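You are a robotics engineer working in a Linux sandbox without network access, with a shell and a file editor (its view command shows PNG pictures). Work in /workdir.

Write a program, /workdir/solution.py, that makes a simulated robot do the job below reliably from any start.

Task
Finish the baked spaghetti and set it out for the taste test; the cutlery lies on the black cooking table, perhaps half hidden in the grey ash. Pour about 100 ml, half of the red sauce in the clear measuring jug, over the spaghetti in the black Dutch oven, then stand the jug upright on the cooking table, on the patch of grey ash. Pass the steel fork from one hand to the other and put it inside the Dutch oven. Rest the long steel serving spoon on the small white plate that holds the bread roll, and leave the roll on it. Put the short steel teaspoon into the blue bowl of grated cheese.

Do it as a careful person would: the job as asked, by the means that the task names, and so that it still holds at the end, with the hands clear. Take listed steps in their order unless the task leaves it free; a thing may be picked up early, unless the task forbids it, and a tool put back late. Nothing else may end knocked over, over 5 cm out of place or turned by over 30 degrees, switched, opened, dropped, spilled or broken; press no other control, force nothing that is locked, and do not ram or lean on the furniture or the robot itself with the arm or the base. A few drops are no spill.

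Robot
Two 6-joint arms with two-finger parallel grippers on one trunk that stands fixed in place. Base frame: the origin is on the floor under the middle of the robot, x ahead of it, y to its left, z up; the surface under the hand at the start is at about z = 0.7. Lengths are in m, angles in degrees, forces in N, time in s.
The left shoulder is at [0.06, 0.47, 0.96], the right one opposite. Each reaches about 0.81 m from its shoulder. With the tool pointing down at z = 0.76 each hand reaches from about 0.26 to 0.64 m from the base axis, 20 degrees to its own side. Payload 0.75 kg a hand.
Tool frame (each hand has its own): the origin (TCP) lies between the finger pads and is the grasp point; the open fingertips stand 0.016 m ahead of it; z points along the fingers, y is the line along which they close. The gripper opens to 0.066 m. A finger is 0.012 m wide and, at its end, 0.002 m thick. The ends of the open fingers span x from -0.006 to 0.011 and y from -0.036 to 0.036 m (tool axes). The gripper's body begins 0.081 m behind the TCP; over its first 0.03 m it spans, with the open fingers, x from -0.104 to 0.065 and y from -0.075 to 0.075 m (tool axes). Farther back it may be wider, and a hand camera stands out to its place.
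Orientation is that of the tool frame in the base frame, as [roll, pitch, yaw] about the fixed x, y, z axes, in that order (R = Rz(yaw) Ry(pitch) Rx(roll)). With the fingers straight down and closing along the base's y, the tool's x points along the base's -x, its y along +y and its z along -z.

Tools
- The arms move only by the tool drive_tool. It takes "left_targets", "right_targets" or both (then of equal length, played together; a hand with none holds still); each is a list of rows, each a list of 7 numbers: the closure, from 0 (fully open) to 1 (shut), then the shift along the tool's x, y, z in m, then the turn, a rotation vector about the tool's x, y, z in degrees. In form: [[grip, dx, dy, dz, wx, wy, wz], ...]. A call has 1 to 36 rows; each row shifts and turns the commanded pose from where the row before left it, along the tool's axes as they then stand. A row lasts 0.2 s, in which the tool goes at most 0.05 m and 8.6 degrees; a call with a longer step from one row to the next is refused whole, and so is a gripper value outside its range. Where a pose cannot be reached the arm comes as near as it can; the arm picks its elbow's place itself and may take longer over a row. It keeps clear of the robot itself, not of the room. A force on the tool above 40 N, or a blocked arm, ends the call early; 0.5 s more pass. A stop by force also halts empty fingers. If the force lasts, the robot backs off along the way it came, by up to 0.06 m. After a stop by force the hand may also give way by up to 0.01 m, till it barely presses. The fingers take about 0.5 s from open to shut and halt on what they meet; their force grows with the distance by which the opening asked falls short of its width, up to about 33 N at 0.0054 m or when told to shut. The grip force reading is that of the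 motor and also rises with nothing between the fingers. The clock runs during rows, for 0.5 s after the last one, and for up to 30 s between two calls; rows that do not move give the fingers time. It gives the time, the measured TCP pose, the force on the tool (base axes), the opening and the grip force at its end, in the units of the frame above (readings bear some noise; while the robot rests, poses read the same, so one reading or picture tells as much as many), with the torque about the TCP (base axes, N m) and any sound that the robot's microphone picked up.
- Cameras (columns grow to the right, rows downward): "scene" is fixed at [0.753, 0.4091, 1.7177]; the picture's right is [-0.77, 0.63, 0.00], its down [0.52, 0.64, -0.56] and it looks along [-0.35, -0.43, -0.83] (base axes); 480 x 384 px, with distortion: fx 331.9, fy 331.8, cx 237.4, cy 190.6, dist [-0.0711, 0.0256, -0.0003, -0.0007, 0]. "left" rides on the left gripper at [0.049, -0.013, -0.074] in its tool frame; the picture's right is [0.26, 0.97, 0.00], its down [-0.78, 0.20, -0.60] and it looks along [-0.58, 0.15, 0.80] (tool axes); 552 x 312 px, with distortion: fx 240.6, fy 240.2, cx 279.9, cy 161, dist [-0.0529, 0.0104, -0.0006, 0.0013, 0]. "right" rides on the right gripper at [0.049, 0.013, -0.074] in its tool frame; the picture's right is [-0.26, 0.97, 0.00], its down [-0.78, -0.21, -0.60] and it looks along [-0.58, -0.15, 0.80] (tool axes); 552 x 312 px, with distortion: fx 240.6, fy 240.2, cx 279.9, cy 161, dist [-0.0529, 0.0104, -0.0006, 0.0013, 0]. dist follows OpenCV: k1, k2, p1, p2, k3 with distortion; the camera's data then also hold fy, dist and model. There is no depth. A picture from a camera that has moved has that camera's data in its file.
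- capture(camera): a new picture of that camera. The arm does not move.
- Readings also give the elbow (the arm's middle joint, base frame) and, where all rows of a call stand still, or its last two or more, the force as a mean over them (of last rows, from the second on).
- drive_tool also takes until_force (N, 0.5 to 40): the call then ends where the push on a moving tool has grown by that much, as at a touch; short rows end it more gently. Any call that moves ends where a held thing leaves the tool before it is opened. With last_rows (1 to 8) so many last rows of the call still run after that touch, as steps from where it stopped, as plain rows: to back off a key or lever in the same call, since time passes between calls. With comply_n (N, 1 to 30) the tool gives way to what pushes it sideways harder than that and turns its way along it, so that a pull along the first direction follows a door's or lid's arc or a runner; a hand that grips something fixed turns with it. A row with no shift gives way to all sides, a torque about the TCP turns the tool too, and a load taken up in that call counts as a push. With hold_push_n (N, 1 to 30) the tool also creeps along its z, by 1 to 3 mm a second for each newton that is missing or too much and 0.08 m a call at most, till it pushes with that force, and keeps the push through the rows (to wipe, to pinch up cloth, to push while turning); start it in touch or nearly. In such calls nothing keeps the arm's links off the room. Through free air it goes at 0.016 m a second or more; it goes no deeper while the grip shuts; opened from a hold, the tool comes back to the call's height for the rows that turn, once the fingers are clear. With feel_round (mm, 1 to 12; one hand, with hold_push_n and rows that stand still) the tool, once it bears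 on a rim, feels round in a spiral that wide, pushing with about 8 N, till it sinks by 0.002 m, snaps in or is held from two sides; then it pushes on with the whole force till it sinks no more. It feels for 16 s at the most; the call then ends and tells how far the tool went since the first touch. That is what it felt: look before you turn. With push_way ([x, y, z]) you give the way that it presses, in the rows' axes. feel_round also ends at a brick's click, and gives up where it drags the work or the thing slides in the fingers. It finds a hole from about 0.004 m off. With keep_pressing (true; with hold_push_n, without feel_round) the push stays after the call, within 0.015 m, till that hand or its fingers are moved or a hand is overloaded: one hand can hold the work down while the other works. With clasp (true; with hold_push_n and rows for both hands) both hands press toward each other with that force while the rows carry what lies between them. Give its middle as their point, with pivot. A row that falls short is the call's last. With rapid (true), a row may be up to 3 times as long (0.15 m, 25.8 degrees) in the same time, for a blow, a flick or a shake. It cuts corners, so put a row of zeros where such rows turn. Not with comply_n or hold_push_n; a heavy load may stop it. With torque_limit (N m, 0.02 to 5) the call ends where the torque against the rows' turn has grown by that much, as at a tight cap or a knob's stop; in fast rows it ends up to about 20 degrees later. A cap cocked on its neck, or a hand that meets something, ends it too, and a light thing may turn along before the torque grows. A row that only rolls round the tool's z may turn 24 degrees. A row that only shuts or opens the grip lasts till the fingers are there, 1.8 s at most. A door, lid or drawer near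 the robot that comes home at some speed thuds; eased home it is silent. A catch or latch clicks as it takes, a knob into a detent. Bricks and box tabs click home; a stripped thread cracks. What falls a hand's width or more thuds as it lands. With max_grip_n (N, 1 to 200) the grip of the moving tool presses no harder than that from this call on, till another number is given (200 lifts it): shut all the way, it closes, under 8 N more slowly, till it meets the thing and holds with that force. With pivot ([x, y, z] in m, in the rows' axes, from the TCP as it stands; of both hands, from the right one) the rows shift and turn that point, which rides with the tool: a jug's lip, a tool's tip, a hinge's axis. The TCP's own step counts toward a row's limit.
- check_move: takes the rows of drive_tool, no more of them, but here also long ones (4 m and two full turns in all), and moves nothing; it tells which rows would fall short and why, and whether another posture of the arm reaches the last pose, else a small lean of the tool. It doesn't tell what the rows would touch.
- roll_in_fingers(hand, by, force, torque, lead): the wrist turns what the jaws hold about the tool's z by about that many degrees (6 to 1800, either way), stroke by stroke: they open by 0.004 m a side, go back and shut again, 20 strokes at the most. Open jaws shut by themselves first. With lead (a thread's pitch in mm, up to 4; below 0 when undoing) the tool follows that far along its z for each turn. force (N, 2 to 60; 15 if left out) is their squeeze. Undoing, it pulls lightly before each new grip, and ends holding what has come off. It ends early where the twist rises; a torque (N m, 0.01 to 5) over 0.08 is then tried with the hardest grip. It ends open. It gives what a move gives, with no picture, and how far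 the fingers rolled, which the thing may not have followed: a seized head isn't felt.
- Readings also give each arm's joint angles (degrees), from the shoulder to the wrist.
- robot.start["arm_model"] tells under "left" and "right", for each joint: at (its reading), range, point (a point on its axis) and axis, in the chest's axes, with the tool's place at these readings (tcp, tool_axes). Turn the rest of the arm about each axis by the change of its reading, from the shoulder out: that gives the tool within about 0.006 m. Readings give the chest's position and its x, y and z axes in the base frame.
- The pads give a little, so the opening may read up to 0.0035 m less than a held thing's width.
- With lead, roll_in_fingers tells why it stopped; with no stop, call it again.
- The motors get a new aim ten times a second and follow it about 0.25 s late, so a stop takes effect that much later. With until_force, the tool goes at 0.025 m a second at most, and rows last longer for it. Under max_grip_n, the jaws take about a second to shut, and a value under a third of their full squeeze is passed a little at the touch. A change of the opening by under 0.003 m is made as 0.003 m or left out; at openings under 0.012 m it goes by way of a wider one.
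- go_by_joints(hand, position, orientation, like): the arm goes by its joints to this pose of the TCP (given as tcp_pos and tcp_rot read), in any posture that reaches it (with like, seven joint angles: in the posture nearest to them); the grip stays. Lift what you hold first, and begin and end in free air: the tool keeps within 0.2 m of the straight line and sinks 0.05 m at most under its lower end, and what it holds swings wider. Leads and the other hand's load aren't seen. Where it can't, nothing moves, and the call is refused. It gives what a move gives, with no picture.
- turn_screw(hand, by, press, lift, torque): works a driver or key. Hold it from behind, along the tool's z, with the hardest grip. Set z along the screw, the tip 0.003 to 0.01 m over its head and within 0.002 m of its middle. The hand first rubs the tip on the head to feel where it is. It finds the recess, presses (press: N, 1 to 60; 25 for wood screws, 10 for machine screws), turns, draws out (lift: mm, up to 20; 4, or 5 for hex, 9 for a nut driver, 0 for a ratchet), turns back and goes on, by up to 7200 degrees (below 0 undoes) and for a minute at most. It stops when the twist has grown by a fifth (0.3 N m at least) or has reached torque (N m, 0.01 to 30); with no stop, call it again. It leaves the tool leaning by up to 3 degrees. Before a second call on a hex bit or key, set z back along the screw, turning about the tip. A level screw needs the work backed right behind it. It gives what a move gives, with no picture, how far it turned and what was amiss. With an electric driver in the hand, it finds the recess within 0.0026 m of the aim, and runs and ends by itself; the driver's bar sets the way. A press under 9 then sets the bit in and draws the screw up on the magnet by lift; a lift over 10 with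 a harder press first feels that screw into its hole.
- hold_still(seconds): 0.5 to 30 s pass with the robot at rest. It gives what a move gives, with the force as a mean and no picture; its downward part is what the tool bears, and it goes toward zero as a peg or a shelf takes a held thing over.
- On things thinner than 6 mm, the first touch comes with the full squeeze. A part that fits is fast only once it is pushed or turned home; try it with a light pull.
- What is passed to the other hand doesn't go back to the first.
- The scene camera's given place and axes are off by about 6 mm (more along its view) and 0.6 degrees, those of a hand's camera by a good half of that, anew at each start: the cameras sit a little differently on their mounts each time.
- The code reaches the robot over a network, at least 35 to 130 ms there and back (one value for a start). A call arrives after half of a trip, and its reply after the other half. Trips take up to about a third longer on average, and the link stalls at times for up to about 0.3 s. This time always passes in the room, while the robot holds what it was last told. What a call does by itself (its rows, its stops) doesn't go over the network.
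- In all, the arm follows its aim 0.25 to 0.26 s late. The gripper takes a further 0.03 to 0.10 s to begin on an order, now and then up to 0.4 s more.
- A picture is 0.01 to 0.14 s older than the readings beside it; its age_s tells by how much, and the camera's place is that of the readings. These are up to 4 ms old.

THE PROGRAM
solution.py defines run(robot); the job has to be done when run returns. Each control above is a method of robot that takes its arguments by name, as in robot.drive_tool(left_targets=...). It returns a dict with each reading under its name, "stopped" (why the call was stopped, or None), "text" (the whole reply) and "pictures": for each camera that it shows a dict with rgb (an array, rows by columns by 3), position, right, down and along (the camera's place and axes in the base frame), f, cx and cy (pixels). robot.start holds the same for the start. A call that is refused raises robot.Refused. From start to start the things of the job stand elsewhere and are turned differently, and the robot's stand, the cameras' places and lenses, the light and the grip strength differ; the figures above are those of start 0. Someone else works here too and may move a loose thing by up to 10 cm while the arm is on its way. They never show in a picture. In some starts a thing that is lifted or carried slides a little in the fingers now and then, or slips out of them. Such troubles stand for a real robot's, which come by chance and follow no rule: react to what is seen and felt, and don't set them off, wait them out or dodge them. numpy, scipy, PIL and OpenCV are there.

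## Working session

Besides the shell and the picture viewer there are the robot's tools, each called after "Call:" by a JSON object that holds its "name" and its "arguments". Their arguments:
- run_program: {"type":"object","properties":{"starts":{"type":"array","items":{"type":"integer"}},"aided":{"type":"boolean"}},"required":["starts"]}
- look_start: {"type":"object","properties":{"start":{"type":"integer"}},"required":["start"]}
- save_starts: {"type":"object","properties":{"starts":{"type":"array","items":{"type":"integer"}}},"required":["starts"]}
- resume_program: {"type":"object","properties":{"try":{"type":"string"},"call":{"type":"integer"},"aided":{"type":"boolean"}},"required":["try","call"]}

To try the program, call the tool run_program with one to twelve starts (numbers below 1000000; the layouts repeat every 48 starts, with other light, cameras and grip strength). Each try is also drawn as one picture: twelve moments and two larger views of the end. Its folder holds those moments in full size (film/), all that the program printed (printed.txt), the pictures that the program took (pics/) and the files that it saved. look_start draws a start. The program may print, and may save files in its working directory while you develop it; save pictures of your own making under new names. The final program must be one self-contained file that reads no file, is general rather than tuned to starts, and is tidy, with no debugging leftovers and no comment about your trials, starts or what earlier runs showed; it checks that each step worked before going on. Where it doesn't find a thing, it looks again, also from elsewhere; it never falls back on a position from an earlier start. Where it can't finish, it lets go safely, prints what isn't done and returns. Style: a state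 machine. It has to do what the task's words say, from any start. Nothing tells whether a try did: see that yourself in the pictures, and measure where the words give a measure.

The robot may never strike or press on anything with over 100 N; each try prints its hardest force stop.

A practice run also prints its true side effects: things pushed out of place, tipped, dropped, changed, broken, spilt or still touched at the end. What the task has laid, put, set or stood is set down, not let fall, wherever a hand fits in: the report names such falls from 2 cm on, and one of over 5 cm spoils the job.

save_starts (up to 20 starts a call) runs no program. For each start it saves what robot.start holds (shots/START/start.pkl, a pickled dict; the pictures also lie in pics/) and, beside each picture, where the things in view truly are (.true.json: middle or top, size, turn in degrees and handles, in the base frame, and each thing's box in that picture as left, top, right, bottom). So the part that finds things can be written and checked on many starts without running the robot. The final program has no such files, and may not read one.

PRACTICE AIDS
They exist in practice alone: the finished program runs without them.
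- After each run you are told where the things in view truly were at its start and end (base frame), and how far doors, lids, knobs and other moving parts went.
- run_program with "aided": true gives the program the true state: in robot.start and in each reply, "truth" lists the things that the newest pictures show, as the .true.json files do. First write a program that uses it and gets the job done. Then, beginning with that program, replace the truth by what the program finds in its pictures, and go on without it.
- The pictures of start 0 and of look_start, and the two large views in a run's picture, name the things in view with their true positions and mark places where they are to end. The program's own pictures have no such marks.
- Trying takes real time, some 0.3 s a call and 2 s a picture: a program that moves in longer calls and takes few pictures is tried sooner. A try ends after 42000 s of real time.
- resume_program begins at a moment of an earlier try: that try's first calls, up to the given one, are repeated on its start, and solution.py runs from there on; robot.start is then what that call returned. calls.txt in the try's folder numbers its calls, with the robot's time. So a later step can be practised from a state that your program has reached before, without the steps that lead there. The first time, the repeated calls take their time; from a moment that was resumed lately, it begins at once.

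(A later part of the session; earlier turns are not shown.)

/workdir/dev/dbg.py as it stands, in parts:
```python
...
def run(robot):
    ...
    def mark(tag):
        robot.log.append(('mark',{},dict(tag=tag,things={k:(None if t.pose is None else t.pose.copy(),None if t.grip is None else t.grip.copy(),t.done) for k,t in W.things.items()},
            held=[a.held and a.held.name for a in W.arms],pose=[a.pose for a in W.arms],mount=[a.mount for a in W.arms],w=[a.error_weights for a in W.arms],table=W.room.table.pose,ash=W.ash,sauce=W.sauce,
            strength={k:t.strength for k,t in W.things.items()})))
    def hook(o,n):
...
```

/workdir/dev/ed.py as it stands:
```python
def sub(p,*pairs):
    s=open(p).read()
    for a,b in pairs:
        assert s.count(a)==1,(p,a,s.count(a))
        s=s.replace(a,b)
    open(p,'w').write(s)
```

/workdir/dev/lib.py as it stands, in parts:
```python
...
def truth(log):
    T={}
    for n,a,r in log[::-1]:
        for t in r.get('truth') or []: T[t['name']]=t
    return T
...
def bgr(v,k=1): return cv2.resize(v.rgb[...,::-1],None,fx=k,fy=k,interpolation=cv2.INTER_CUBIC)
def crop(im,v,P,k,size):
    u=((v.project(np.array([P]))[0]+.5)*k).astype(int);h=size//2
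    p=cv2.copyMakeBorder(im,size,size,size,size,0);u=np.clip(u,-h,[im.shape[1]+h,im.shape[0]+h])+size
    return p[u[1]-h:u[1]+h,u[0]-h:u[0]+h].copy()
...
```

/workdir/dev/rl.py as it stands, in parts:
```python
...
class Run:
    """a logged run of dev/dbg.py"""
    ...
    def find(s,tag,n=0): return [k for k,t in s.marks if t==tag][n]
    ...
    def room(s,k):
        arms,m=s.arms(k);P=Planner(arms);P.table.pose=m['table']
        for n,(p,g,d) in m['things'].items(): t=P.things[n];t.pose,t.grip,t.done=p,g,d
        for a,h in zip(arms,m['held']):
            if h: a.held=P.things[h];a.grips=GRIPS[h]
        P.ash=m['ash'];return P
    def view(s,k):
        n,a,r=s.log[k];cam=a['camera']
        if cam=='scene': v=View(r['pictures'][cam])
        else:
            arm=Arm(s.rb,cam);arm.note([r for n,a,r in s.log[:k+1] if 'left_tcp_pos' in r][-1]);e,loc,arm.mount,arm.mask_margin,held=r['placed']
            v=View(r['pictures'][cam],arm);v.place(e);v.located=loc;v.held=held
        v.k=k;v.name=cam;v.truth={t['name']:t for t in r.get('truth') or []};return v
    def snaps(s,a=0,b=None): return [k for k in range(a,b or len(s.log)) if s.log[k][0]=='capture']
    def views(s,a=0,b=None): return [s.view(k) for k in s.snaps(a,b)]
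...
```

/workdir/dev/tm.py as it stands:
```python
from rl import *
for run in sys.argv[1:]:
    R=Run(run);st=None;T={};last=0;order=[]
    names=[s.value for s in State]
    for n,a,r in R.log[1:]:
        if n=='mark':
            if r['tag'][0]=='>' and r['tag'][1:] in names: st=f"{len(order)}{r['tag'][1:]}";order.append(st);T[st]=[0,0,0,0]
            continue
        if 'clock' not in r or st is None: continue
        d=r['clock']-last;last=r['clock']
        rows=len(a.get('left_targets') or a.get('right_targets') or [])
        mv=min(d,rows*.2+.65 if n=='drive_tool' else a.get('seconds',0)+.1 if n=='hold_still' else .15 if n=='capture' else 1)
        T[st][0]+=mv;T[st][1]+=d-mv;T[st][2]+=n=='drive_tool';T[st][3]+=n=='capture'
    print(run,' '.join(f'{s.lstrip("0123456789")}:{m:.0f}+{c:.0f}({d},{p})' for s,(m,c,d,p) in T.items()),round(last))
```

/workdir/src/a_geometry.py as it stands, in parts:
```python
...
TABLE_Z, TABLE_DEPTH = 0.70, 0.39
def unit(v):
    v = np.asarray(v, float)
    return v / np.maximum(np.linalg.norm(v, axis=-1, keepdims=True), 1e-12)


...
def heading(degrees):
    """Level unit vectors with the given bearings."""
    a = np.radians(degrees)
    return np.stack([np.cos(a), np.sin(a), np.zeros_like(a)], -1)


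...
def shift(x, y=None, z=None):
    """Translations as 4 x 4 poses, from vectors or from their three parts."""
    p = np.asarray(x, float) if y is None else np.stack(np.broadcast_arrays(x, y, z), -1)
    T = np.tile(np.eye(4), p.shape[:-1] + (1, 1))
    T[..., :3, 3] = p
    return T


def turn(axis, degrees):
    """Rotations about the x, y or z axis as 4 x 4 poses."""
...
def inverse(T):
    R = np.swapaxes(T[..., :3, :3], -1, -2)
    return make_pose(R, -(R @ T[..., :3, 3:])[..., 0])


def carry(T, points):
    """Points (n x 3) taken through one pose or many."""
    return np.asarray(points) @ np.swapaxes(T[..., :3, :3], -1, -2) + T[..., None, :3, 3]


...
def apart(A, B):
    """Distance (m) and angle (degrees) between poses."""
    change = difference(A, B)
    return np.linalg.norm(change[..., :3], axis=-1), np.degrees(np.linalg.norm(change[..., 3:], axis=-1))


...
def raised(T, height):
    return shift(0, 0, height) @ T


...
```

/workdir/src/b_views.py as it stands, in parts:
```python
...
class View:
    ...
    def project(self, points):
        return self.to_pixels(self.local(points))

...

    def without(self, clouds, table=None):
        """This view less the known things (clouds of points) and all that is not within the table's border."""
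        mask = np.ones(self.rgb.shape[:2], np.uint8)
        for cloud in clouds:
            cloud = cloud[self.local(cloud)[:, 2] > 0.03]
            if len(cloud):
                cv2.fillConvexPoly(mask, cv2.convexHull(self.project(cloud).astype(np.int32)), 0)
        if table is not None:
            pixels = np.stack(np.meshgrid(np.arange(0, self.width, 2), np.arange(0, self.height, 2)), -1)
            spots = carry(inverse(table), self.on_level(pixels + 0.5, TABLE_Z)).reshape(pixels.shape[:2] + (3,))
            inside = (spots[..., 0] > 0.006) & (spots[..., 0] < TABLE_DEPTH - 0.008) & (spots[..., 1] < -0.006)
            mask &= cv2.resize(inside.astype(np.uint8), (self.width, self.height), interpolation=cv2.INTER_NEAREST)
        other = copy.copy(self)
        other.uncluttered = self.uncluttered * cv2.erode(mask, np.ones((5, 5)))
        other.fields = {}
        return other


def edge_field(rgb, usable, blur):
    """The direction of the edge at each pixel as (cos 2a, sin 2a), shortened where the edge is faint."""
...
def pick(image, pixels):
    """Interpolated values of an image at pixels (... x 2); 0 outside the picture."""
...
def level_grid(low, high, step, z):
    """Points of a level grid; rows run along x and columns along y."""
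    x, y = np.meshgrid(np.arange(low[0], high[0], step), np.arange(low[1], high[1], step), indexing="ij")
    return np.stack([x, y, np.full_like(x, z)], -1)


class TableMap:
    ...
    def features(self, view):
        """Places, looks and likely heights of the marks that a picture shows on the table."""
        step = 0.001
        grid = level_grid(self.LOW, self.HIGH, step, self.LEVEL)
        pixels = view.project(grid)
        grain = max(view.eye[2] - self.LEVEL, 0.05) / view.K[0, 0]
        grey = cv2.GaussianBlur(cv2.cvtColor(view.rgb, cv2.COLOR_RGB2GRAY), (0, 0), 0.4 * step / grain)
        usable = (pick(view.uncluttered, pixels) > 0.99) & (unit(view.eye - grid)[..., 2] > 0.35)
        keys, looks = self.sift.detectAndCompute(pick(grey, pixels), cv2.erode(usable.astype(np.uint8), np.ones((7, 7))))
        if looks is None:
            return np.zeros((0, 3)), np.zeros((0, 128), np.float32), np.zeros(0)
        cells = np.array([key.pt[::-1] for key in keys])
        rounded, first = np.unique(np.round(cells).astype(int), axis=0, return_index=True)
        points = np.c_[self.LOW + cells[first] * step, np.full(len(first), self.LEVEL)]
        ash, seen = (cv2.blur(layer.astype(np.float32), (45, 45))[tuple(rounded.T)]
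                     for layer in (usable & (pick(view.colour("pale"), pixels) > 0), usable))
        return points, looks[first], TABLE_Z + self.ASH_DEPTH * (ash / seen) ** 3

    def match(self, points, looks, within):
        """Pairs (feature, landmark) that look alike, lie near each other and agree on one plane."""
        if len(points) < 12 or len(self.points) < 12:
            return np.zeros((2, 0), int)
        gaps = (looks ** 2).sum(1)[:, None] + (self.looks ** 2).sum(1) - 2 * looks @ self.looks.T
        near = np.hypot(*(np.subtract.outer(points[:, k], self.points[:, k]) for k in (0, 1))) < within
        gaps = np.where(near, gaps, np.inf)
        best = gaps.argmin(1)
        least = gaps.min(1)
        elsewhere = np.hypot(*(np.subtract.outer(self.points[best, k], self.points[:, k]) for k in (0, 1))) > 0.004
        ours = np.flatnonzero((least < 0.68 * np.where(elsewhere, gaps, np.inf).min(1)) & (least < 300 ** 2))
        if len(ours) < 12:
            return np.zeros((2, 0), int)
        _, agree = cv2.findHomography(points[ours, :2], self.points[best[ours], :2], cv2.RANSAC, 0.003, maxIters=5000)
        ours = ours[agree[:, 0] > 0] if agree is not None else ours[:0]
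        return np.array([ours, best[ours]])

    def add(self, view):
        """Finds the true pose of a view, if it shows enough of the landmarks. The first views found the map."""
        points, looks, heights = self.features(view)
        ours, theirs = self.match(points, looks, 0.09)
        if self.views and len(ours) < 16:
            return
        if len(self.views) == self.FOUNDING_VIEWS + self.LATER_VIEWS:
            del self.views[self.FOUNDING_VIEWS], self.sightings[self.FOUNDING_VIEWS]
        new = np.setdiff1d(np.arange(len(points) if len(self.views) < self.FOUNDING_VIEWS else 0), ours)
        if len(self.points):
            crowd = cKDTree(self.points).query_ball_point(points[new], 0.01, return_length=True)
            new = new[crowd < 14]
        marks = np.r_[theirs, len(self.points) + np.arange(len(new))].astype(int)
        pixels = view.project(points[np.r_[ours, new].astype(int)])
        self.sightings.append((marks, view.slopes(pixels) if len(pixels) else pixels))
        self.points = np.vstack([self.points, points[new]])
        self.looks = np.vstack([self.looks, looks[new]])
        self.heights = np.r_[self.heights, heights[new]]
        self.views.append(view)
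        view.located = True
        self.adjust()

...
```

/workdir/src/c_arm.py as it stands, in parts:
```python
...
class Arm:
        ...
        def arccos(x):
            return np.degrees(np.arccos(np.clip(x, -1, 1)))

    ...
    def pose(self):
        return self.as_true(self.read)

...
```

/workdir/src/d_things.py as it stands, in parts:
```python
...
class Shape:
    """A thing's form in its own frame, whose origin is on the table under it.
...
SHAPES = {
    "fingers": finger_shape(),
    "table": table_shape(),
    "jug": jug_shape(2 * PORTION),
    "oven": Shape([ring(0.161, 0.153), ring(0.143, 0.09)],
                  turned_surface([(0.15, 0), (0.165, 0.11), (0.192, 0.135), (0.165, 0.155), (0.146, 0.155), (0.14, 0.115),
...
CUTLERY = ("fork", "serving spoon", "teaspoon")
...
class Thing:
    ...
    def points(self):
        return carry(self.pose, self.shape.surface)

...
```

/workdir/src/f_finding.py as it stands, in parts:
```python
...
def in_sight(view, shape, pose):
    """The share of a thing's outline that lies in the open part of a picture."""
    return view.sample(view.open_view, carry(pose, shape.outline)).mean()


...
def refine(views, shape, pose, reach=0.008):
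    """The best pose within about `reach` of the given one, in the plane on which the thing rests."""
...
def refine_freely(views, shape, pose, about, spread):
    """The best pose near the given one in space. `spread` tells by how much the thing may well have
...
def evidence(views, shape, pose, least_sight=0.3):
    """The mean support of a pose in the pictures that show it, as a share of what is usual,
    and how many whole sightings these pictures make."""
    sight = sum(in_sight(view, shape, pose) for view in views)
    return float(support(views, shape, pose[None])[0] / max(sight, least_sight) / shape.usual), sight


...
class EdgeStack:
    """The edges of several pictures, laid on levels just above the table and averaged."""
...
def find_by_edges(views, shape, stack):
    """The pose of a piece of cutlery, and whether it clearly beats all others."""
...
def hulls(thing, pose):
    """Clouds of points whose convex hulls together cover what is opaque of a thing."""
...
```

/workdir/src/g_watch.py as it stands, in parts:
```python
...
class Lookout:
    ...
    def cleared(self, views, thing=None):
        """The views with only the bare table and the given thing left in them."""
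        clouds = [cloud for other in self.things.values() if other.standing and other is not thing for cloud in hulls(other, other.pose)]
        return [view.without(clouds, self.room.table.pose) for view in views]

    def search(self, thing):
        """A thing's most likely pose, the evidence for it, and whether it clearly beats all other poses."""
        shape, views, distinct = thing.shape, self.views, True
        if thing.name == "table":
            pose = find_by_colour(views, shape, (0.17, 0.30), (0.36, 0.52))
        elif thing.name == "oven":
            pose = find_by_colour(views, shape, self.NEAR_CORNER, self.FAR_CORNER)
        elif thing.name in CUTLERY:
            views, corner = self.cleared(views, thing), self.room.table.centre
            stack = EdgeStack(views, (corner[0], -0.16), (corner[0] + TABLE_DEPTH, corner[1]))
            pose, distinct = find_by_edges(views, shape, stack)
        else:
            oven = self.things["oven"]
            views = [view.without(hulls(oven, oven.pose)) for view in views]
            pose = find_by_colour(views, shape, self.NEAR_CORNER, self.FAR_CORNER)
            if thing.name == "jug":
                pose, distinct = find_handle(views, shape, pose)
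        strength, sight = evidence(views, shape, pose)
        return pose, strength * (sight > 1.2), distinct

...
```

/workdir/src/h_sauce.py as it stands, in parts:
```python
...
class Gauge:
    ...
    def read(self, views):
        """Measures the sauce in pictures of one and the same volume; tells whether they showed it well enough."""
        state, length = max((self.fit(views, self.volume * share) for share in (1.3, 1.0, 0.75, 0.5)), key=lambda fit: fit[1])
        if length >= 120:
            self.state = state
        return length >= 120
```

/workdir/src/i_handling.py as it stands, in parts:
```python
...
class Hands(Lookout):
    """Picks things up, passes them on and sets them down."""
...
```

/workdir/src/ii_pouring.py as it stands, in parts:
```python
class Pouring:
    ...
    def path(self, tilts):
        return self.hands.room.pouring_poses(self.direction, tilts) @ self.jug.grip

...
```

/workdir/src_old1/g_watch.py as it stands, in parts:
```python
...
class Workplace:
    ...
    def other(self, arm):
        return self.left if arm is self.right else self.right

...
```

```bash
cd /workdir; nproc; free -m; cat /sys/fs/cgroup/memory.max /sys/fs/cgroup/memory.peak /sys/fs/cgroup/memory.events /sys/fs/cgroup/cpu.max 2>/dev/null; df -h /workdir | tail -1; ls -d runs/021*; ls runs/021_start9; cat runs/021_start9/printed.txt; tail -3 runs/021_start9/calls.txt; du -sh runs
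```

```text
2
               total        used        free      shared  buff/cache   available
Mem:            3984         340        3535          13         333        3644
Swap:              0           0           0
/dev/vda        252G  3.8G   78G   5% /
runs/021_start10
runs/021_start18
runs/021_start2
runs/021_start26
runs/021_start29
runs/021_start3
runs/021_start4
runs/021_start41
runs/021_start5
runs/021_start6
runs/021_start7
runs/021_start9
calls.txt
film
film.png
pics
printed.txt
solution.py
49 137.1 s drive_tool
50 141.1 s drive_tool
51 141.2 s capture
1.9G	runs
```

```bash
cd /workdir; for r in 021_start2 021_start3 019_start18 019_start12; do echo $r; ls -l --time-style=+%H:%M:%S runs/$r/pics/*.png | awk 'NR%4==1{printf "%s ", $6} END{print $6}'; done
```

```text
021_start2
00:00:00 00:00:00 00:00:00 00:00:00 00:00:00 00:00:00 00:00:00 00:00:00 00:00:00 00:00:00 00:00:00 00:00:00 00:00:00
021_start3
00:00:00 00:00:00 00:00:00 00:00:00 00:00:00 00:00:00 00:00:00
019_start18
00:00:00 00:00:00 00:00:00 00:00:00 00:00:00 00:00:00 00:00:00 00:00:00 00:00:00 00:00:00 00:00:00 00:00:00 00:00:00 00:00:00 00:00:00 00:00:00 00:00:00 00:00:00 00:00:00 00:00:00
019_start12
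00:00:00 00:00:00 00:00:00 00:00:00 00:00:00 00:00:00 00:00:00 00:00:00 00:00:00 00:00:00 00:00:00 00:00:00 00:00:00 00:00:00 00:00:00 00:00:00 00:00:00 00:00:00 00:00:00 00:00:00 00:00:00 00:00:00 00:00:00 00:00:00 00:00:00 00:00:00
```

```bash
cd /workdir; export OMP_NUM_THREADS=1 OPENBLAS_NUM_THREADS=1; cat > dev/tmp_ed.py <<'E'
import sys;sys.path.insert(0,'dev')
from ed import sub
s=open('src/b_views.py').read()
a=s.index('    def match(');b=s.index('        if len(ours) < 12:')
s=s[:a]+'''    def likest(self, points, looks):
        """For each feature the likest landmark near it, or -1 if one at another place is almost as like."""
        gaps = (looks ** 2).sum(1)[:, None] + (self.looks ** 2).sum(1) - 2 * looks @ self.looks.T
        gaps[cdist(points[:, :2], self.points[:, :2]) > 0.09] = np.inf
        best, least = gaps.argmin(1), gaps.min(1)
        gaps[cdist(self.points[best, :2], self.points[:, :2]) < 0.004] = np.inf
        return np.where(least < np.minimum(0.68 * gaps.min(1), 300 ** 2), best, -1)

    def match(self, points, looks):
        """Pairs (feature, landmark) that look alike and agree on one plane."""
        if len(points) < 12 or len(self.points) < 12:
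            return np.zeros((2, 0), int)
        best = np.concatenate([self.likest(points[k:k + 100], looks[k:k + 100]) for k in range(0, len(points), 100)])
        ours = np.flatnonzero(best >= 0)
'''+s[b:]
open('src/b_views.py','w').write(s)
sub('src/b_views.py',
('self.match(points, looks, 0.09)','self.match(points, looks)'),
('''        other.fields = {}
        return other


def edge_field''','''        other.colours, other.fields = {}, {}
        return other


def edge_field'''),
('''    def without(self, clouds, table=None):''','''    def without(self, clouds=(), table=None):'''),
('''        step = 0.001
        grid = level_grid(self.LOW, self.HIGH, step, self.LEVEL)
        pixels = view.project(grid)
''','''        def shown(grid, pixels):
            return (pick(view.uncluttered, pixels) > 0.99) & (unit(view.eye - grid)[..., 2] > 0.35)

        step, coarse = 0.001, level_grid(self.LOW, self.HIGH, 0.01, self.LEVEL)
        reached = np.vstack([coarse[shown(coarse, view.project(coarse))], view.eye])
        low, high = np.clip([reached.min(0)[:2] - 0.02, reached.max(0)[:2] + 0.02], self.LOW, self.HIGH)
        grid = level_grid(low, high + 0.01, step, self.LEVEL)
        pixels = np.stack([view.project(row) for row in grid]).astype(np.float32)
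'''),
('''        usable = (pick(view.uncluttered, pixels) > 0.99) & (unit(view.eye - grid)[..., 2] > 0.35)
''','''        usable = shown(grid, pixels)
'''),
('points = np.c_[self.LOW + cells[first] * step','points = np.c_[low + cells[first] * step'))
sub('src/g_watch.py',('shape, views, distinct = thing.shape, self.views, True','shape, views, distinct = thing.shape, [view.without() for view in self.views], True'))
E
python3 dev/tmp_ed.py; python3 dev/mem.py 021_start2
```

```text
skip capture drive_tool
skip drive_tool capture
skip capture drive_tool
skip capture drive_tool
skip drive_tool capture
skip drive_tool capture
skip capture capture
skip drive_tool capture
skip capture capture
skip drive_tool capture
skip drive_tool capture
skip drive_tool capture
skip drive_tool capture
skip capture capture
skip drive_tool capture
skip hold_still capture
skip capture capture
skip drive_tool capture
skip hold_still capture
skip capture capture
skip drive_tool capture
skip drive_tool capture
skip capture capture
skip drive_tool capture
skip drive_tool capture
skip drive_tool capture
skip drive_tool capture
skip drive_tool capture
skip drive_tool capture
MAKE_ROOM: the teaspoon is not where it was
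skip capture drive_tool
skip drive_tool capture
skip drive_tool capture
skip drive_tool capture
skip drive_tool capture
skip drive_tool capture
skip drive_tool capture
skip drive_tool capture
skip drive_tool capture
skip drive_tool capture
skip drive_tool capture
skip drive_tool capture
skip drive_tool capture
skip drive_tool capture
skip capture drive_tool
skip capture drive_tool
MAKE_ROOM: the left arm cannot reach there
skip drive_tool capture
skip drive_tool capture
skip capture capture
skip drive_tool capture
skip drive_tool capture
skip drive_tool capture
skip drive_tool capture
skip capture capture
skip drive_tool capture
skip drive_tool capture
MAKE_ROOM: the serving spoon is not where it was
skip capture drive_tool
skip drive_tool capture
skip drive_tool capture
skip drive_tool capture
skip drive_tool capture
skip capture drive_tool
skip drive_tool capture
skip drive_tool capture
skip drive_tool capture
skip drive_tool capture
skip drive_tool capture
skip drive_tool capture
skip drive_tool captureTraceback (most recent call last):
  File "/workdir/dev/mem.py", line 14, in <module>
    job.run();print({k:(a,b,round(c,1),d) for k,(a,b,c,d) in P.items()},len(H.map.points),rss())
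    ~~~~~~~^^
  File "/workdir/src/j_job.py", line 42, in run
    state = getattr(self, state.value)()
  File "/workdir/src/j_job.py", line 79, in seek
    self.hands.seek(self.missing())
    ~~~~~~~~~~~~~~~^^^^^^^^^^^^^^^^
  File "/workdir/src/g_watch.py", line 103, in seek
    self.find(thing)
    ~~~~~~~~~^^^^^^^
  File "/workdir/src/g_watch.py", line 144, in find
    self.views.append(self.look_at(thing.shape, pose, self.views))
                      ~~~~~~~~~~~~^^^^^^^^^^^^^^^^^^^^^^^^^^^^^^^
  File "/workdir/src/g_watch.py", line 68, in look_at
    return self.look(self.looker(pose[:3, 3]), points[::len(points) // 24 + 1], max(distance, 0.2), earlier)
           ~~~~~~~~~^^^^^^^^^^^^^^^^^^^^^^^^^^^^^^^^^^^^^^^^^^^^^^^^^^^^^^^^^^^^^^^^^^^^^^^^^^^^^^^^^^^^^^^^
  File "/workdir/src/g_watch.py", line 55, in look
    self.go(arm, *poses[:12])
    ~~~~~~~^^^^^^^^^^^^^^^^^^
  File "/workdir/src/g_watch.py", line 27, in go
    arm.follow(path, 0.7 if arm.held else 1.0)
    ~~~~~~~~~~^^^^^^^^^^^^^^^^^^^^^^^^^^^^^^^^
  File "/workdir/src/c_arm.py", line 249, in follow
    self.send(np.array(commands[1:]))
    ~~~~~~~~~^^^^^^^^^^^^^^^^^^^^^^^^
  File "/workdir/src/c_arm.py", line 211, in send
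    reply = self.robot.drive_tool(**{self.name + "_targets": rows.tolist()})
  File "/workdir/dev/replay.py", line 9, in f
    m,a,r=s.calls[s.k];s.k+=1
          ~~~~~~~^^^^^
IndexError: list index out of range
```

```bash
cd /workdir; export OMP_NUM_THREADS=1 OPENBLAS_NUM_THREADS=1; python3 dev/tm.py 021_start{18,2,4,6,26}; cat > dev/an.py <<'E'
from rl import *
TN={'jug':'measuring jug','oven':'dutch oven','plate':'bread plate','bowl':'parmesan bowl'}
for run in sys.argv[1:]:
    R=Run(run);o=[];o2=[]
    for i,(k,t) in enumerate(R.marks):
        if t=='>verify':
            e=R.marks[i+1][0];m=R.log[k][2];prev=[R.log[j][2] for j,tt in R.marks[:i] if tt=='>put'][-1];name=[h for h in prev['held'] if h][0];pose=m['things'][name][0];sh=SHAPES[name]
            sp=(0.008,0.008,0.005,8,5,8) if name in CUTLERY else (0.006,0.006,0.002,0,0,5);s=name[:3]
            for v in R.views(k,e):
                p=refine_freely([v],sh,pose,pose,sp);a,b=evidence([v],sh,p)
                nul=max(evidence([v],sh,refine_freely([v],sh,q,q,sp))[0] for q in (pose@shift(0,d,0)@turn('z',y) for d,y in((.03,25),(-.03,-25),(0,60))))
                s+=f' {a:.2f}/{b:.1f}(n{nul:.2f})'
            o.append(s)
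    print(run,' | '.join(o))
E
python3 dev/an.py 021_start{18,2,4,6,26}
```

```text
021_start18 survey:48+9(13,0) make_room:27+18(12,0) make_room:12+9(6,0) recover:2+0(1,0) seek:16+3(4,0) make_room:30+13(12,0) make_room:0+0(0,0) take_jug:15+37(6,0) pour:20+6(4,0) stand_jug:12+4(5,0) stand_jug:30+8(13,0) take_fork:9+4(5,0) pass_fork:25+7(10,0) lay_cutlery:20+3(6,0) lay_cutlery:31+7(14,0) lay_cutlery:27+7(11,0) finish:4+1(1,0) 462
021_start2 survey:66+20(17,0) make_room:25+17(10,0) make_room:0+0(0,0) take_jug:15+17(6,0) pour:21+35(4,0) stand_jug:12+4(5,0) stand_jug:33+6(12,0) take_fork:12+4(7,0) pass_fork:31+5(9,0) lay_cutlery:24+2(7,0) lay_cutlery:27+6(11,0) lay_cutlery:32+6(11,0) finish:5+1(1,0) 426
021_start4 survey:53+10(14,0) make_room:0+0(0,0) take_jug:12+22(5,0) pour:21+5(4,0) stand_jug:12+3(5,0) stand_jug:33+40(13,0) take_fork:10+5(6,0) pass_fork:32+6(9,0) lay_cutlery:28+4(8,0) lay_cutlery:30+8(14,0) lay_cutlery:27+7(11,0) finish:4+1(1,0) 375
021_start6 survey:80+19(19,0) make_room:23+14(11,0) make_room:0+0(0,0) take_jug:14+4(6,0) pour:21+4(4,0) stand_jug:13+7(5,0) stand_jug:29+36(12,0) take_fork:13+4(6,0) pass_fork:36+6(12,0) lay_cutlery:24+2(7,0) lay_cutlery:31+7(11,0) lay_cutlery:31+6(11,0) finish:5+1(1,0) 430
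021_start26 survey:53+15(15,0) make_room:28+19(12,0) make_room:0+0(0,0) take_jug:14+4(6,0) pour:21+4(4,0) stand_jug:13+6(5,0) stand_jug:31+7(14,0) take_fork:10+4(6,0) pass_fork:28+6(11,0) lay_cutlery:23+4(7,0) lay_cutlery:27+7(11,0) lay_cutlery:36+7(12,0) finish:4+1(1,0) 374
021_start18 jug 1.13/0.5(n1.37) | for 0.82/0.4(n0.64) | ser 1.20/0.5(n1.05) | tea 1.71/0.6(n0.57)
021_start2 jug 1.20/0.3(n1.13) | for 0.71/0.3(n0.58) | ser 1.43/0.6(n1.41) | tea 1.85/0.6(n0.70)
021_start4 jug 1.41/0.4(n1.39) | for 0.18/0.3(n0.20) 0.57/0.9(n0.37) | ser 1.35/0.5(n0.41) | tea 1.62/0.7(n0.54)
021_start6 jug 1.08/0.5(n1.28) | for 0.48/1.0(n0.36) | ser 1.30/0.4(n0.81) | tea 1.65/0.6(n0.76)
021_start26 jug 1.06/0.6(n1.25) | for 0.21/0.4(n0.25) 0.37/1.0(n0.36) | ser 1.14/0.6(n0.72) | tea 1.70/0.9(n1.37)
```

View /workdir/runs/021_start26/film.png

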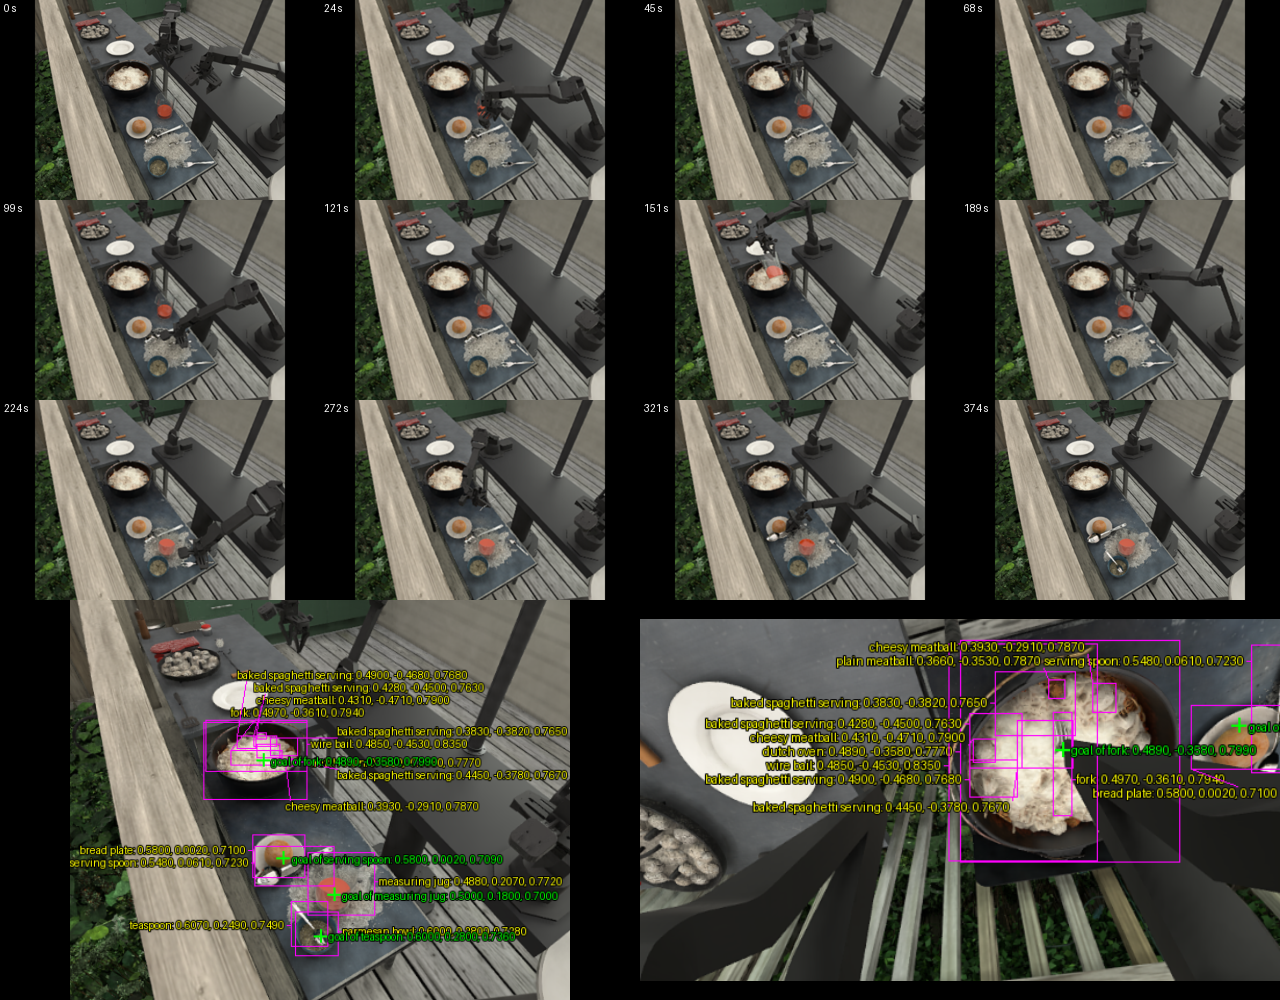

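```bash
cd /workdir; export OMP_NUM_THREADS=1 OPENBLAS_NUM_THREADS=1; cat > dev/t46.py <<'E'
from rl import *
for run in sys.argv[1:]:
    R=Run(run);T={}
    for i,(k,t) in enumerate(R.marks):
        if t=='>let_go':
            m=R.log[k][2];j=[h is not None for h in m['held']].index(True);name=m['held'][j];pose,grip,_=m['things'][name];now=m['pose'][j]@inverse(grip)
            pk=[q for q in R.snaps(0,k)][-1];v=R.view(pk);nm={'jug':'measuring jug'}.get(name,name)
            mid=lambda P:carry(P,[[.015*(name=='jug'),0,{'jug':.072,'teaspoon':.007}.get(name,.011)]])[0]
            bel=v.true_tool@inverse(grip);tr=v.truth.get(nm);nk=R.snaps(k)[0];ta=R.view(nk).truth.get(nm)
            e=np.array(tr['centre'])-mid(bel) if tr else np.zeros(3)*np.nan
            print(run[4:],name[:3],'inhand err',np.round(bel[:3,:3].T@e*1e3),'dz',np.round(e[2]*1e3),'tilt',tr and tr.get('tilt'),round(float(np.degrees(np.arccos(bel[2,2])))),'miss',np.round((now[:3,3]-pose[:3,3])*1e3),'after',ta and np.round((np.array(ta['centre'])-mid(now)-e)*1e3))
            if name=='fork':
                for q in R.log[nk][2]['truth']:
                    if 'serving' in q['name'] and 'spoon' not in q['name'] and run.endswith('26'): print('  ',np.round((np.array(q['centre'])-m['things']['oven'][0][:3,3])*1e3),q.get('size'))
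E
python3 dev/t46.py 021_start{18,2,4,6,26}
```

```text
start18 ser inhand err [ 0. -0. -1.] dz -1.0 tilt 3 0 miss [ 2. -0.  3.] after [ 0. -1. -2.]
start18 tea inhand err [ 1.  1. -0.] dz -0.0 tilt 1 0 miss [ 0. -1.  1.] after [ 1. -0. -1.]
start18 jug inhand err [-1.  2.  6.] dz 6.0 tilt 1 0 miss [-1. -2. -5.] after [ 2. -1. -1.]
start18 jug inhand err [-2. -2. -0.] dz -0.0 tilt 1 1 miss [ 0. -1.  1.] after [ 1. -1. -1.]
start18 for inhand err [ 2. -1. -2.] dz 2.0 tilt 172 176 miss [-1.  2.  0.] after [ 2.  0. -7.]
start18 ser inhand err [-3.  0. -6.] dz -6.0 tilt 13 2 miss [ 2. -1.  1.] after [-0.  2.  2.]
start18 tea inhand err [ 1. -1.  2.] dz 1.0 tilt 30 30 miss [0. 0. 1.] after [  0.  -0. -18.]
start2 tea inhand err [-6. 11.  0.] dz 0.0 tilt 3 0 miss [ 1. -0.  0.] after [ 1.  0. -1.]
start2 jug inhand err [-8.  5.  2.] dz 2.0 tilt 1 0 miss [ 0.  1. -1.] after [ 0.  0. -1.]
start2 jug inhand err [10.  2.  2.] dz 2.0 tilt 1 0 miss [-1. -1. -2.] after [1. 0. 0.]
start2 for inhand err [-5. -5.  2.] dz -1.0 tilt 175 176 miss [ 0. -0.  1.] after [-1.  0. -5.]
start2 ser inhand err [9. 1. 0.] dz 1.0 tilt 3 2 miss [-1. -1.  0.] after [-3.  1. -2.]
start2 tea inhand err [-6. -9. -0.] dz 3.0 tilt 30 30 miss [ 1.  0. -0.] after [  1.   1. -19.]
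start4 jug inhand err [-1. -2. -1.] dz -1.0 tilt 1 1 miss [2. 0. 1.] after [-0. -1.  0.]
start4 jug inhand err [-6.  0.  2.] dz 2.0 tilt 1 1 miss [-3. -0. -2.] after [1. 1. 0.]
start4 for inhand err [  5.   0. -11.] dz 10.0 tilt 176 176 miss [-1.  1. -1.] after [ -5.   2. -19.]
start4 ser inhand err [-6.  1.  0.] dz -0.0 tilt 3 2 miss [ 0. -1.  2.] after [-3.  1. -3.]
start4 tea inhand err [-2. -2. -1.] dz -0.0 tilt 31 30 miss [-1.  1. -0.] after [  0.  -0. -15.]
start6 tea inhand err [-2.  1.  0.] dz 0.0 tilt 15 0 miss [ 0. -1.  1.] after [ 1.  1. -1.]
start6 jug inhand err [-2. -2.  2.] dz 2.0 tilt 1 0 miss [ 0. -1. -1.] after [ 1. -2. -1.]
start6 jug inhand err [ 2. -1.  1.] dz 1.0 tilt 1 1 miss [ 1.  1. -1.] after [ 0. -1. -1.]
start6 for inhand err [-3.  2.  3.] dz -3.0 tilt 175 176 miss [ 1. -0. -0.] after [-1.  2. -4.]
start6 ser inhand err [ 1.  0. -0.] dz -0.0 tilt 5 2 miss [ 1. -1.  1.] after [-3. -1. -1.]
start6 tea inhand err [-1. -2.  3.] dz 3.0 tilt 31 30 miss [ 0. -1.  0.] after [  0.  -1. -18.]
start26 tea inhand err [-2.  2. -1.] dz -1.0 tilt 3 0 miss [ 1. -2.  0.] after [ 1. -0.  0.]
start26 jug inhand err [-6. -4.  4.] dz 4.0 tilt 1 0 miss [-1.  2. -3.] after [-0. -1. -1.]
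start26 jug inhand err [-1. -8. -1.] dz -1.0 tilt 1 0 miss [0. 0. 2.] after [ 1. -2. -1.]
start26 for inhand err [-13.   5. -12.] dz 13.0 tilt 176 176 miss [-1.  1. -0.] after [  3.  -4. -23.]
   [45. 28. 71.] None
   [ 28. -33.  70.] None
   [-15.  45.  70.] None
start26 ser inhand err [1. 6. 0.] dz 0.0 tilt 4 2 miss [ 1. -1.  0.] after [-2.  5. -1.]
start26 tea inhand err [ 5. -4.  4.] dz 1.0 tilt 31 30 miss [-0. -0. -2.] after [  0.  -2. -16.]
```

```bash
cd /workdir; export OMP_NUM_THREADS=1 OPENBLAS_NUM_THREADS=1; cat > dev/t47.py <<'E'
from rl import *
ims=[]
for run in ['021_start18','021_start2','021_start4','021_start6','021_start26','019_start0','019_start23','019_start36']:
    R=Run(run);k=[k for k,t in R.marks if t=='>let_go' and R.log[k][2]['held'][1]=='fork'][0];pose=R.log[k][2]['things']['fork'][0]
    for q in R.snaps(k)[:2]:
        v=R.view(q)
        if v.name=='right': ims.append(crop(bgr(v,1.3),v,pose[:3,3],1.3,300))
        if 'fork' in v.truth: t=v.truth['fork']
    kk=[k for k,t in R.marks if t=='>let_go' and 'teaspoon' in R.log[k][2]['held']][-1];print(run,t['centre'],t.get('tilt'),R.view(R.snaps(kk)[0]).truth['teaspoon'].get('tilt'))
ims+=[ims[0]*0]*(-len(ims)%5);cv2.imwrite('dev/v.png',np.vstack([np.hstack(ims[i:i+5]) for i in range(0,len(ims),5)]))
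E
python3 dev/t47.py
```

```text
021_start18 [0.4, -0.28, 0.8] 179 24
021_start2 [0.383, -0.341, 0.799] 178 25
021_start4 [0.477, -0.307, 0.795] 176 25
021_start6 [0.49, -0.39, 0.798] 170 25
021_start26 [0.497, -0.361, 0.794] 160 25
019_start0 [0.352, -0.347, 0.795] 175 24
019_start23 [0.507, -0.364, 0.798] 177 24
019_start36 [0.455, -0.257, 0.797] 177 24
```

View /workdir/dev/v.png

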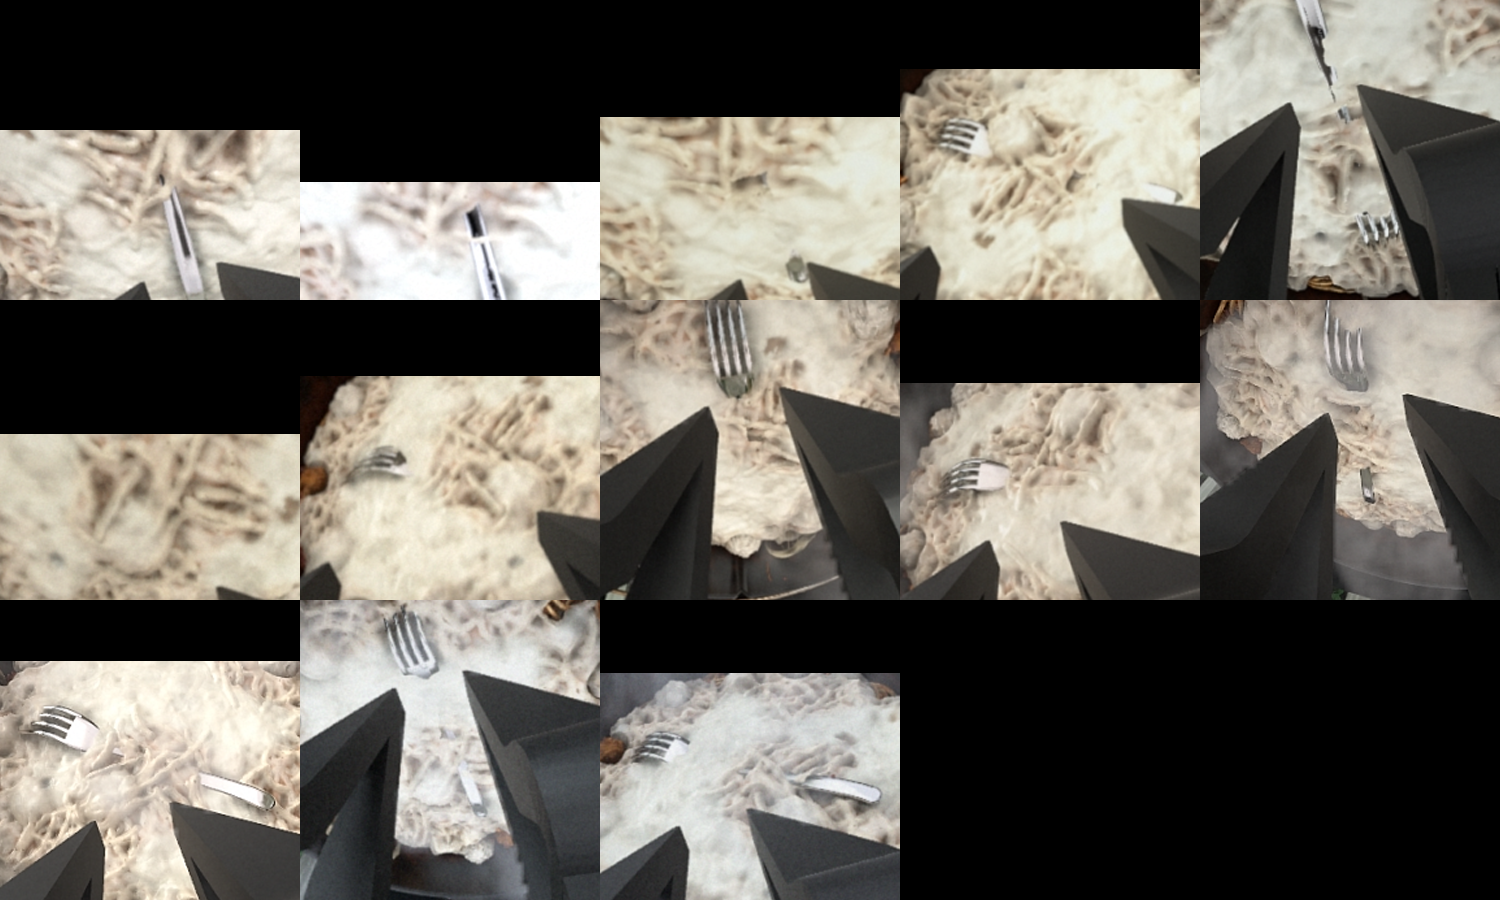

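```bash
cd /workdir; export OMP_NUM_THREADS=1 OPENBLAS_NUM_THREADS=1; cat > dev/t48.py <<'E'
from rl import *
def tines(ys): 
    c=[[[0.05,y,0.006],[0.066,y,0.008],[0.08,y,0.012]] for y in ys];return Shape(c,np.reshape(c,(-1,3)),1.0,step=.003)
S=[tines((-.012,-.0065,0,.0065,.012)),tines((-.012,-.008,-.005,-.0015,.0015,.005,.008,.012))]
for run in ['021_start18','021_start2','021_start4','021_start6','021_start26','019_start0','019_start23','019_start36','019_start12','019_start3']:
    R=Run(run);k=[k for k,t in R.marks if t=='>let_go' and R.log[k][2]['held'][1]=='fork'][0];pose=R.log[k][2]['things']['fork'][0];s=run
    pose=raised(pose,-.003)@turn('y',4)
    for q in R.snaps(k)[:2]:
        v=R.view(q)
        if v.name!='right' or in_sight(v,S[0],pose)<.3: continue
        s+=' |'
        for sh in S:
            def ev(p):
                p=refine_freely([v],sh,p,p@shift(.065,0,.008),(0.008,0.008,0.007,8,5,8));return evidence([v],sh,p)[0]
            s+=f' {ev(pose):.2f} n{max(ev(pose@turn("z",y)) for y in (-70,-45,45,70,180)):.2f}'
    print(s)
E
python3 dev/t48.py
```

```text
021_start18
021_start2
021_start4 | 0.84 n0.46 0.91 n0.45
021_start6 | 0.87 n0.36 0.69 n0.37
021_start26 | 0.52 n0.37 0.55 n0.45
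019_start0 | 0.95 n0.43 1.05 n0.35 | 0.70 n0.51 0.65 n0.42
019_start23 | 0.68 n0.37 0.71 n0.39 | 0.99 n0.48 1.02 n0.42
019_start36 | 0.78 n0.50 0.82 n0.34 | 0.80 n0.61 0.78 n0.57
019_start12 | 1.01 n0.53 0.98 n0.48 | 0.78 n0.49 0.76 n0.40
019_start3 | 0.93 n0.45 1.03 n0.39 | 0.78 n0.46 0.77 n0.46
```

```bash
cd /workdir; export OMP_NUM_THREADS=1 OPENBLAS_NUM_THREADS=1; cat > dev/t49.py <<'E'
from rl import *
rng=np.random.default_rng(0);res={};null=[]
for run in ['021_start18','021_start2','021_start4','021_start6','021_start26']:
    R=Run(run);H=Hands(R.rb);cur=None
    for i,(k,t) in enumerate(R.marks):
        if t in('>take','>put'): cur=t;n=0
        if t!='>confirm': continue
        a,b=R.log[k][2],R.log[k+1][2];n+=1
        name=[q for q in a['things'] if a['things'][q][0] is not None and not np.array_equal(a['things'][q][0],b['things'][q][0])]
        if not name: continue
        name=name[0];H.room=R.room(k);H.things=H.room.things;th=H.things[name];v=R.view(R.snaps(0,k)[-1]);true=b['things'][name][0]
        if v.held: v=v.without(hulls(H.things[v.held[0]],v.true_tool@inverse(v.held[1])))
        V=H.cleared([v],th) if name in CUTLERY else [v];e,sg=evidence(V,th.shape,true);r=res.setdefault((name,n),[[],[],[]]);r[0].append(f"{e/a['strength'][name]:.2f}/{sg:.1f}")
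        if n==1:
            for _ in range(30):
                d=rng.uniform(.02,.06);p=shift(d*heading(rng.uniform(0,360)))@true@turn('z',rng.normal(0,8)*(th.shape.lever>0))
                q=refine(V,th.shape,p,.01);e,sg=evidence(V,th.shape,q)
                if apart(q,true)[0]>.008: r[1].append(e/a['strength'][name] if sg>.2 else 9)
    k=R.find('<survey');H.room=R.room(k);H.things=H.room.things;V=H.cleared(R.views(0,k)[-6:]+R.views(0,k)[:3]);c=H.room.table.centre;st=EdgeStack(V,(c[0],-.16),(c[0]+TABLE_DEPTH,c[1]))
    for nm in CUTLERY: p,d=find_by_edges(V,SHAPES[nm],st);null.append(f"{nm[:3]}{evidence(V,SHAPES[nm],p)[0]:.2f}{'d'*int(d)}/{R.log[k][2]['strength'][nm]:.2f}")
for k,(a,b,c) in sorted(res.items()): print(k,' '.join(a),'| null',len(b),b and np.round(np.percentile(b,[50,80,90,97,100])*100))
print(null)
E
python3 dev/t49.py
```

```text
('bowl', 1) 1.22/0.7 0.97/0.4 | null 49 [ 19.  45.  52. 900. 900.]
('fork', 1) 1.55/0.7 1.88/0.5 1.96/0.6 1.91/0.5 1.44/0.7 | null 129 [ 59.  97. 124. 145. 151.]
('fork', 2) 1.60/0.8 1.62/0.5 1.64/0.6 1.56/0.5 1.46/0.8 | null 0 []
('jug', 1) 0.67/0.9 1.38/0.4 0.87/0.8 1.70/0.4 0.74/0.9 1.69/0.4 0.78/0.9 1.37/0.4 0.82/0.9 1.11/0.6 | null 263 [35. 49. 57. 78. 99.]
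('jug', 2) 0.39/0.7 1.34/0.3 0.51/0.7 1.11/0.4 0.66/0.7 1.74/0.3 0.73/0.7 1.24/0.3 0.74/0.7 0.90/0.5 | null 0 []
('oven', 1) 1.08/0.2 0.86/0.2 1.20/0.2 1.33/0.2 1.45/0.2 | null 143 [113. 900. 900. 900. 900.]
('plate', 1) 1.17/0.5 0.80/0.4 0.89/0.7 0.89/0.4 1.21/0.6 | null 129 [28. 44. 51. 57. 74.]
('serving spoon', 1) 1.14/0.5 0.98/0.5 1.55/0.6 1.03/0.6 1.44/0.6 1.38/0.7 | null 167 [ 36.  66.  94. 137. 900.]
('serving spoon', 2) 1.05/0.4 0.76/0.5 1.73/0.5 0.95/0.6 1.49/0.5 1.50/0.6 | null 0 []
('teaspoon', 1) 1.53/0.7 1.96/0.8 2.05/0.7 1.73/0.8 2.02/0.7 1.37/0.8 1.07/0.8 2.14/0.7 1.25/0.8 1.72/0.9 | null 273 [ 53.  90. 102. 113. 153.]
('teaspoon', 2) 1.46/0.7 1.93/0.8 1.72/0.8 1.55/0.7 2.37/0.7 1.34/0.8 0.78/0.8 1.79/0.7 1.34/0.7 1.51/0.9 | null 0 []
['for0.23/1.00', 'ser0.17/1.00', 'tea0.37/1.00', 'for0.23/0.96', 'ser0.17/1.00', 'tea0.48/0.72', 'for0.34/1.00', 'ser0.28d/1.00', 'tea0.48/1.00', 'for0.17/1.00', 'ser0.17d/1.00', 'tea0.38/0.59', 'for0.27/0.96', 'ser0.21/0.97', 'tea0.39/0.88']
```

```bash
cd /workdir; export OMP_NUM_THREADS=1 OPENBLAS_NUM_THREADS=1; cat > dev/moves.py <<'E'
from rl import *
for run in sys.argv[1:]:
    R=Run(run);last={};held=[];st=''
    for k,(n,a,r) in enumerate(R.log):
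        if n=='mark':
            held=[{'jug':'measuring jug'}.get(h,h) for h in r['held']];st=r['tag'] if r['tag'][1:] in [s.value for s in State] else st
            for h in held: last.pop(h,None)
        for t in r.get('truth') or []:
            nm=t['name']
            if nm in held or 'centre' not in t or 'meatball' in nm or 'spaghetti' in nm: continue
            if nm in last and np.linalg.norm(np.subtract(t['centre'],last[nm][1]['centre']))>.006:
                o=last[nm][1];print(run,st,last[nm][0],k,nm,np.round(np.subtract(t['centre'],o['centre'])*1e3),o.get('yaw'),t.get('yaw'),t.get('tilt'))
            last[nm]=k,t
E
python3 dev/moves.py 019_start{12,0,23,36,18,3} 021_start{18,2,4,6,26} 016_start{0,23,3}
```

```text
019_start12 <pass_fork 327 328 serving spoon [-24.  16.   0.] 0.0 2.0 17
019_start12 <survey 410 412 bread roll [ 4. 14. -1.] None None None
019_start23 >take_fork 158 160 fork [ -5. -15.   0.] -122.0 -121.0 0
019_start23 >take_fork 160 162 fork [-4. -9.  0.] -121.0 -121.0 0
019_start36 >take_fork 271 273 fork [0. 6. 0.] -177.0 -177.0 0
019_start3 >pass_fork 398 402 teaspoon [-3. -6.  0.] 30.0 27.0 18
016_start0 >stand_jug 158 160 measuring jug [-10.  -5.   3.] -89.0 -98.0 1
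016_start23 <pass_fork 225 228 bread plate [  40. -137.    6.] -90.0 -53.0 9
016_start23 <pass_fork 225 228 bread roll [  42. -140.    6.] None None None
016_start3 <pass_fork 270 273 bread plate [ 18. -36.   0.] -90.0 -132.0 0
016_start3 <pass_fork 270 273 bread roll [-30. -77.   9.] None None None
```

```bash
cd /workdir; export OMP_NUM_THREADS=1 OPENBLAS_NUM_THREADS=1; cat > dev/t50.py <<'E'
from rl import *
for run,a,b,nm in(('019_start23',150,176,'fork'),('019_start12',318,334,'serving spoon'),('019_start36',264,278,'fork'),('016_start0',152,166,'measuring jug')):
    R=Run(run);print(run)
    for k in range(a,b):
        n,g,r=R.log[k]
        if n=='mark': continue
        t=[t for t in r.get('truth') or [] if t['name']==nm]
        print(' ',k,n[:3],g.get('camera',''),r.get('clock'),np.round(np.array(r['left_tcp_pos'])*1e3) if n!='capture' else '',t and (t[0]['centre'],t[0].get('yaw'),t[0].get('tilt')) if n=='capture' else '')
E
python3 dev/t50.py
```

```text
019_start23
  150 hol  280.9 [512. 249. 824.] 
  151 dri  283.4 [512. 257. 888.] 
  157 dri  284.6 [513. 258. 889.] 
  158 dri  290.5 [329. 195. 776.] 
  160 cap scene None  ([0.362, 0.229, 0.711], -121.0, 0)
  162 dri  291.7 [330. 193. 771.] 
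  163 dri  292.9 [330. 194. 771.] 
  164 cap left None  ([0.358, 0.22, 0.711], -121.0, 0)
  165 dri  294.9 [325. 178. 770.] 
  166 dri  296.0 [326. 176. 770.] 
  167 dri  298.0 [340. 200. 733.] 
  168 dri  299.2 [340. 201. 732.] 
  169 dri  300.3 [340. 199. 734.] 
  170 cap left None  ([0.358, 0.22, 0.711], -121.0, 0)
  171 dri  301.9 [336. 196. 734.] 
  172 dri  303.4 [345. 209. 711.] 
  173 dri  304.6 [345. 210. 710.] 
  174 cap left None  ([0.358, 0.22, 0.711], -121.0, 0)
  175 dri  306.1 [345. 209. 710.] 
019_start12
  319 dri  535.1 [ 272.  473. 1125.] 
  320 cap right None  ([0.46, 0.11, 0.711], 0.0, 0)
  321 dri  539.5 [ 272.  473. 1125.] 
  322 cap right None  ([0.46, 0.11, 0.711], 0.0, 0)
  326 dri  544.3 [ 272.  473. 1125.] 
  327 dri  545.3 [ 272.  473. 1125.] 
  328 dri  550.7 [411. 110. 778.] 
  330 cap scene None  ([0.436, 0.126, 0.711], 2.0, 17)
  332 dri  551.9 [416. 110. 781.] 
  333 dri  553.1 [412. 111. 779.] 
019_start36
  265 dri  475.3 [412. 377. 785.] 
  266 cap left None  ([0.388, 0.376, 0.711], -177.0, 0)
  267 dri  476.9 [411. 375. 785.] 
  268 dri  478.9 [398. 374. 741.] 
  269 cap left None  ([0.388, 0.376, 0.711], -177.0, 0)
  270 dri  480.8 [390. 374. 713.] 
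  271 cap left None  ([0.388, 0.376, 0.711], -177.0, 0)
  273 dri  482.2 [390. 380. 713.] 
  274 hol  483.2 [390. 380. 713.] 
  276 dri  485.2 [389. 380. 744.] 
016_start0
  152 cap left None  ([0.296, 0.0, 0.772], -89.0, 0)
  153 dri  302.6 [262.  61. 854.] 
  154 dri  303.9 [262.  61. 856.] 
  155 dri  305.5 [263.  57. 828.] 
  156 cap left None  ([0.296, 0.0, 0.772], -89.0, 0)
  157 dri  307.7 [264.  61. 824.] 
  158 dri  309.0 [266.  59. 826.] 
  160 dri  310.3 [266.  58. 826.] 
  161 hol  311.5 [266.  58. 827.] 
  163 dri  313.6 [266.  59. 852.] 
```

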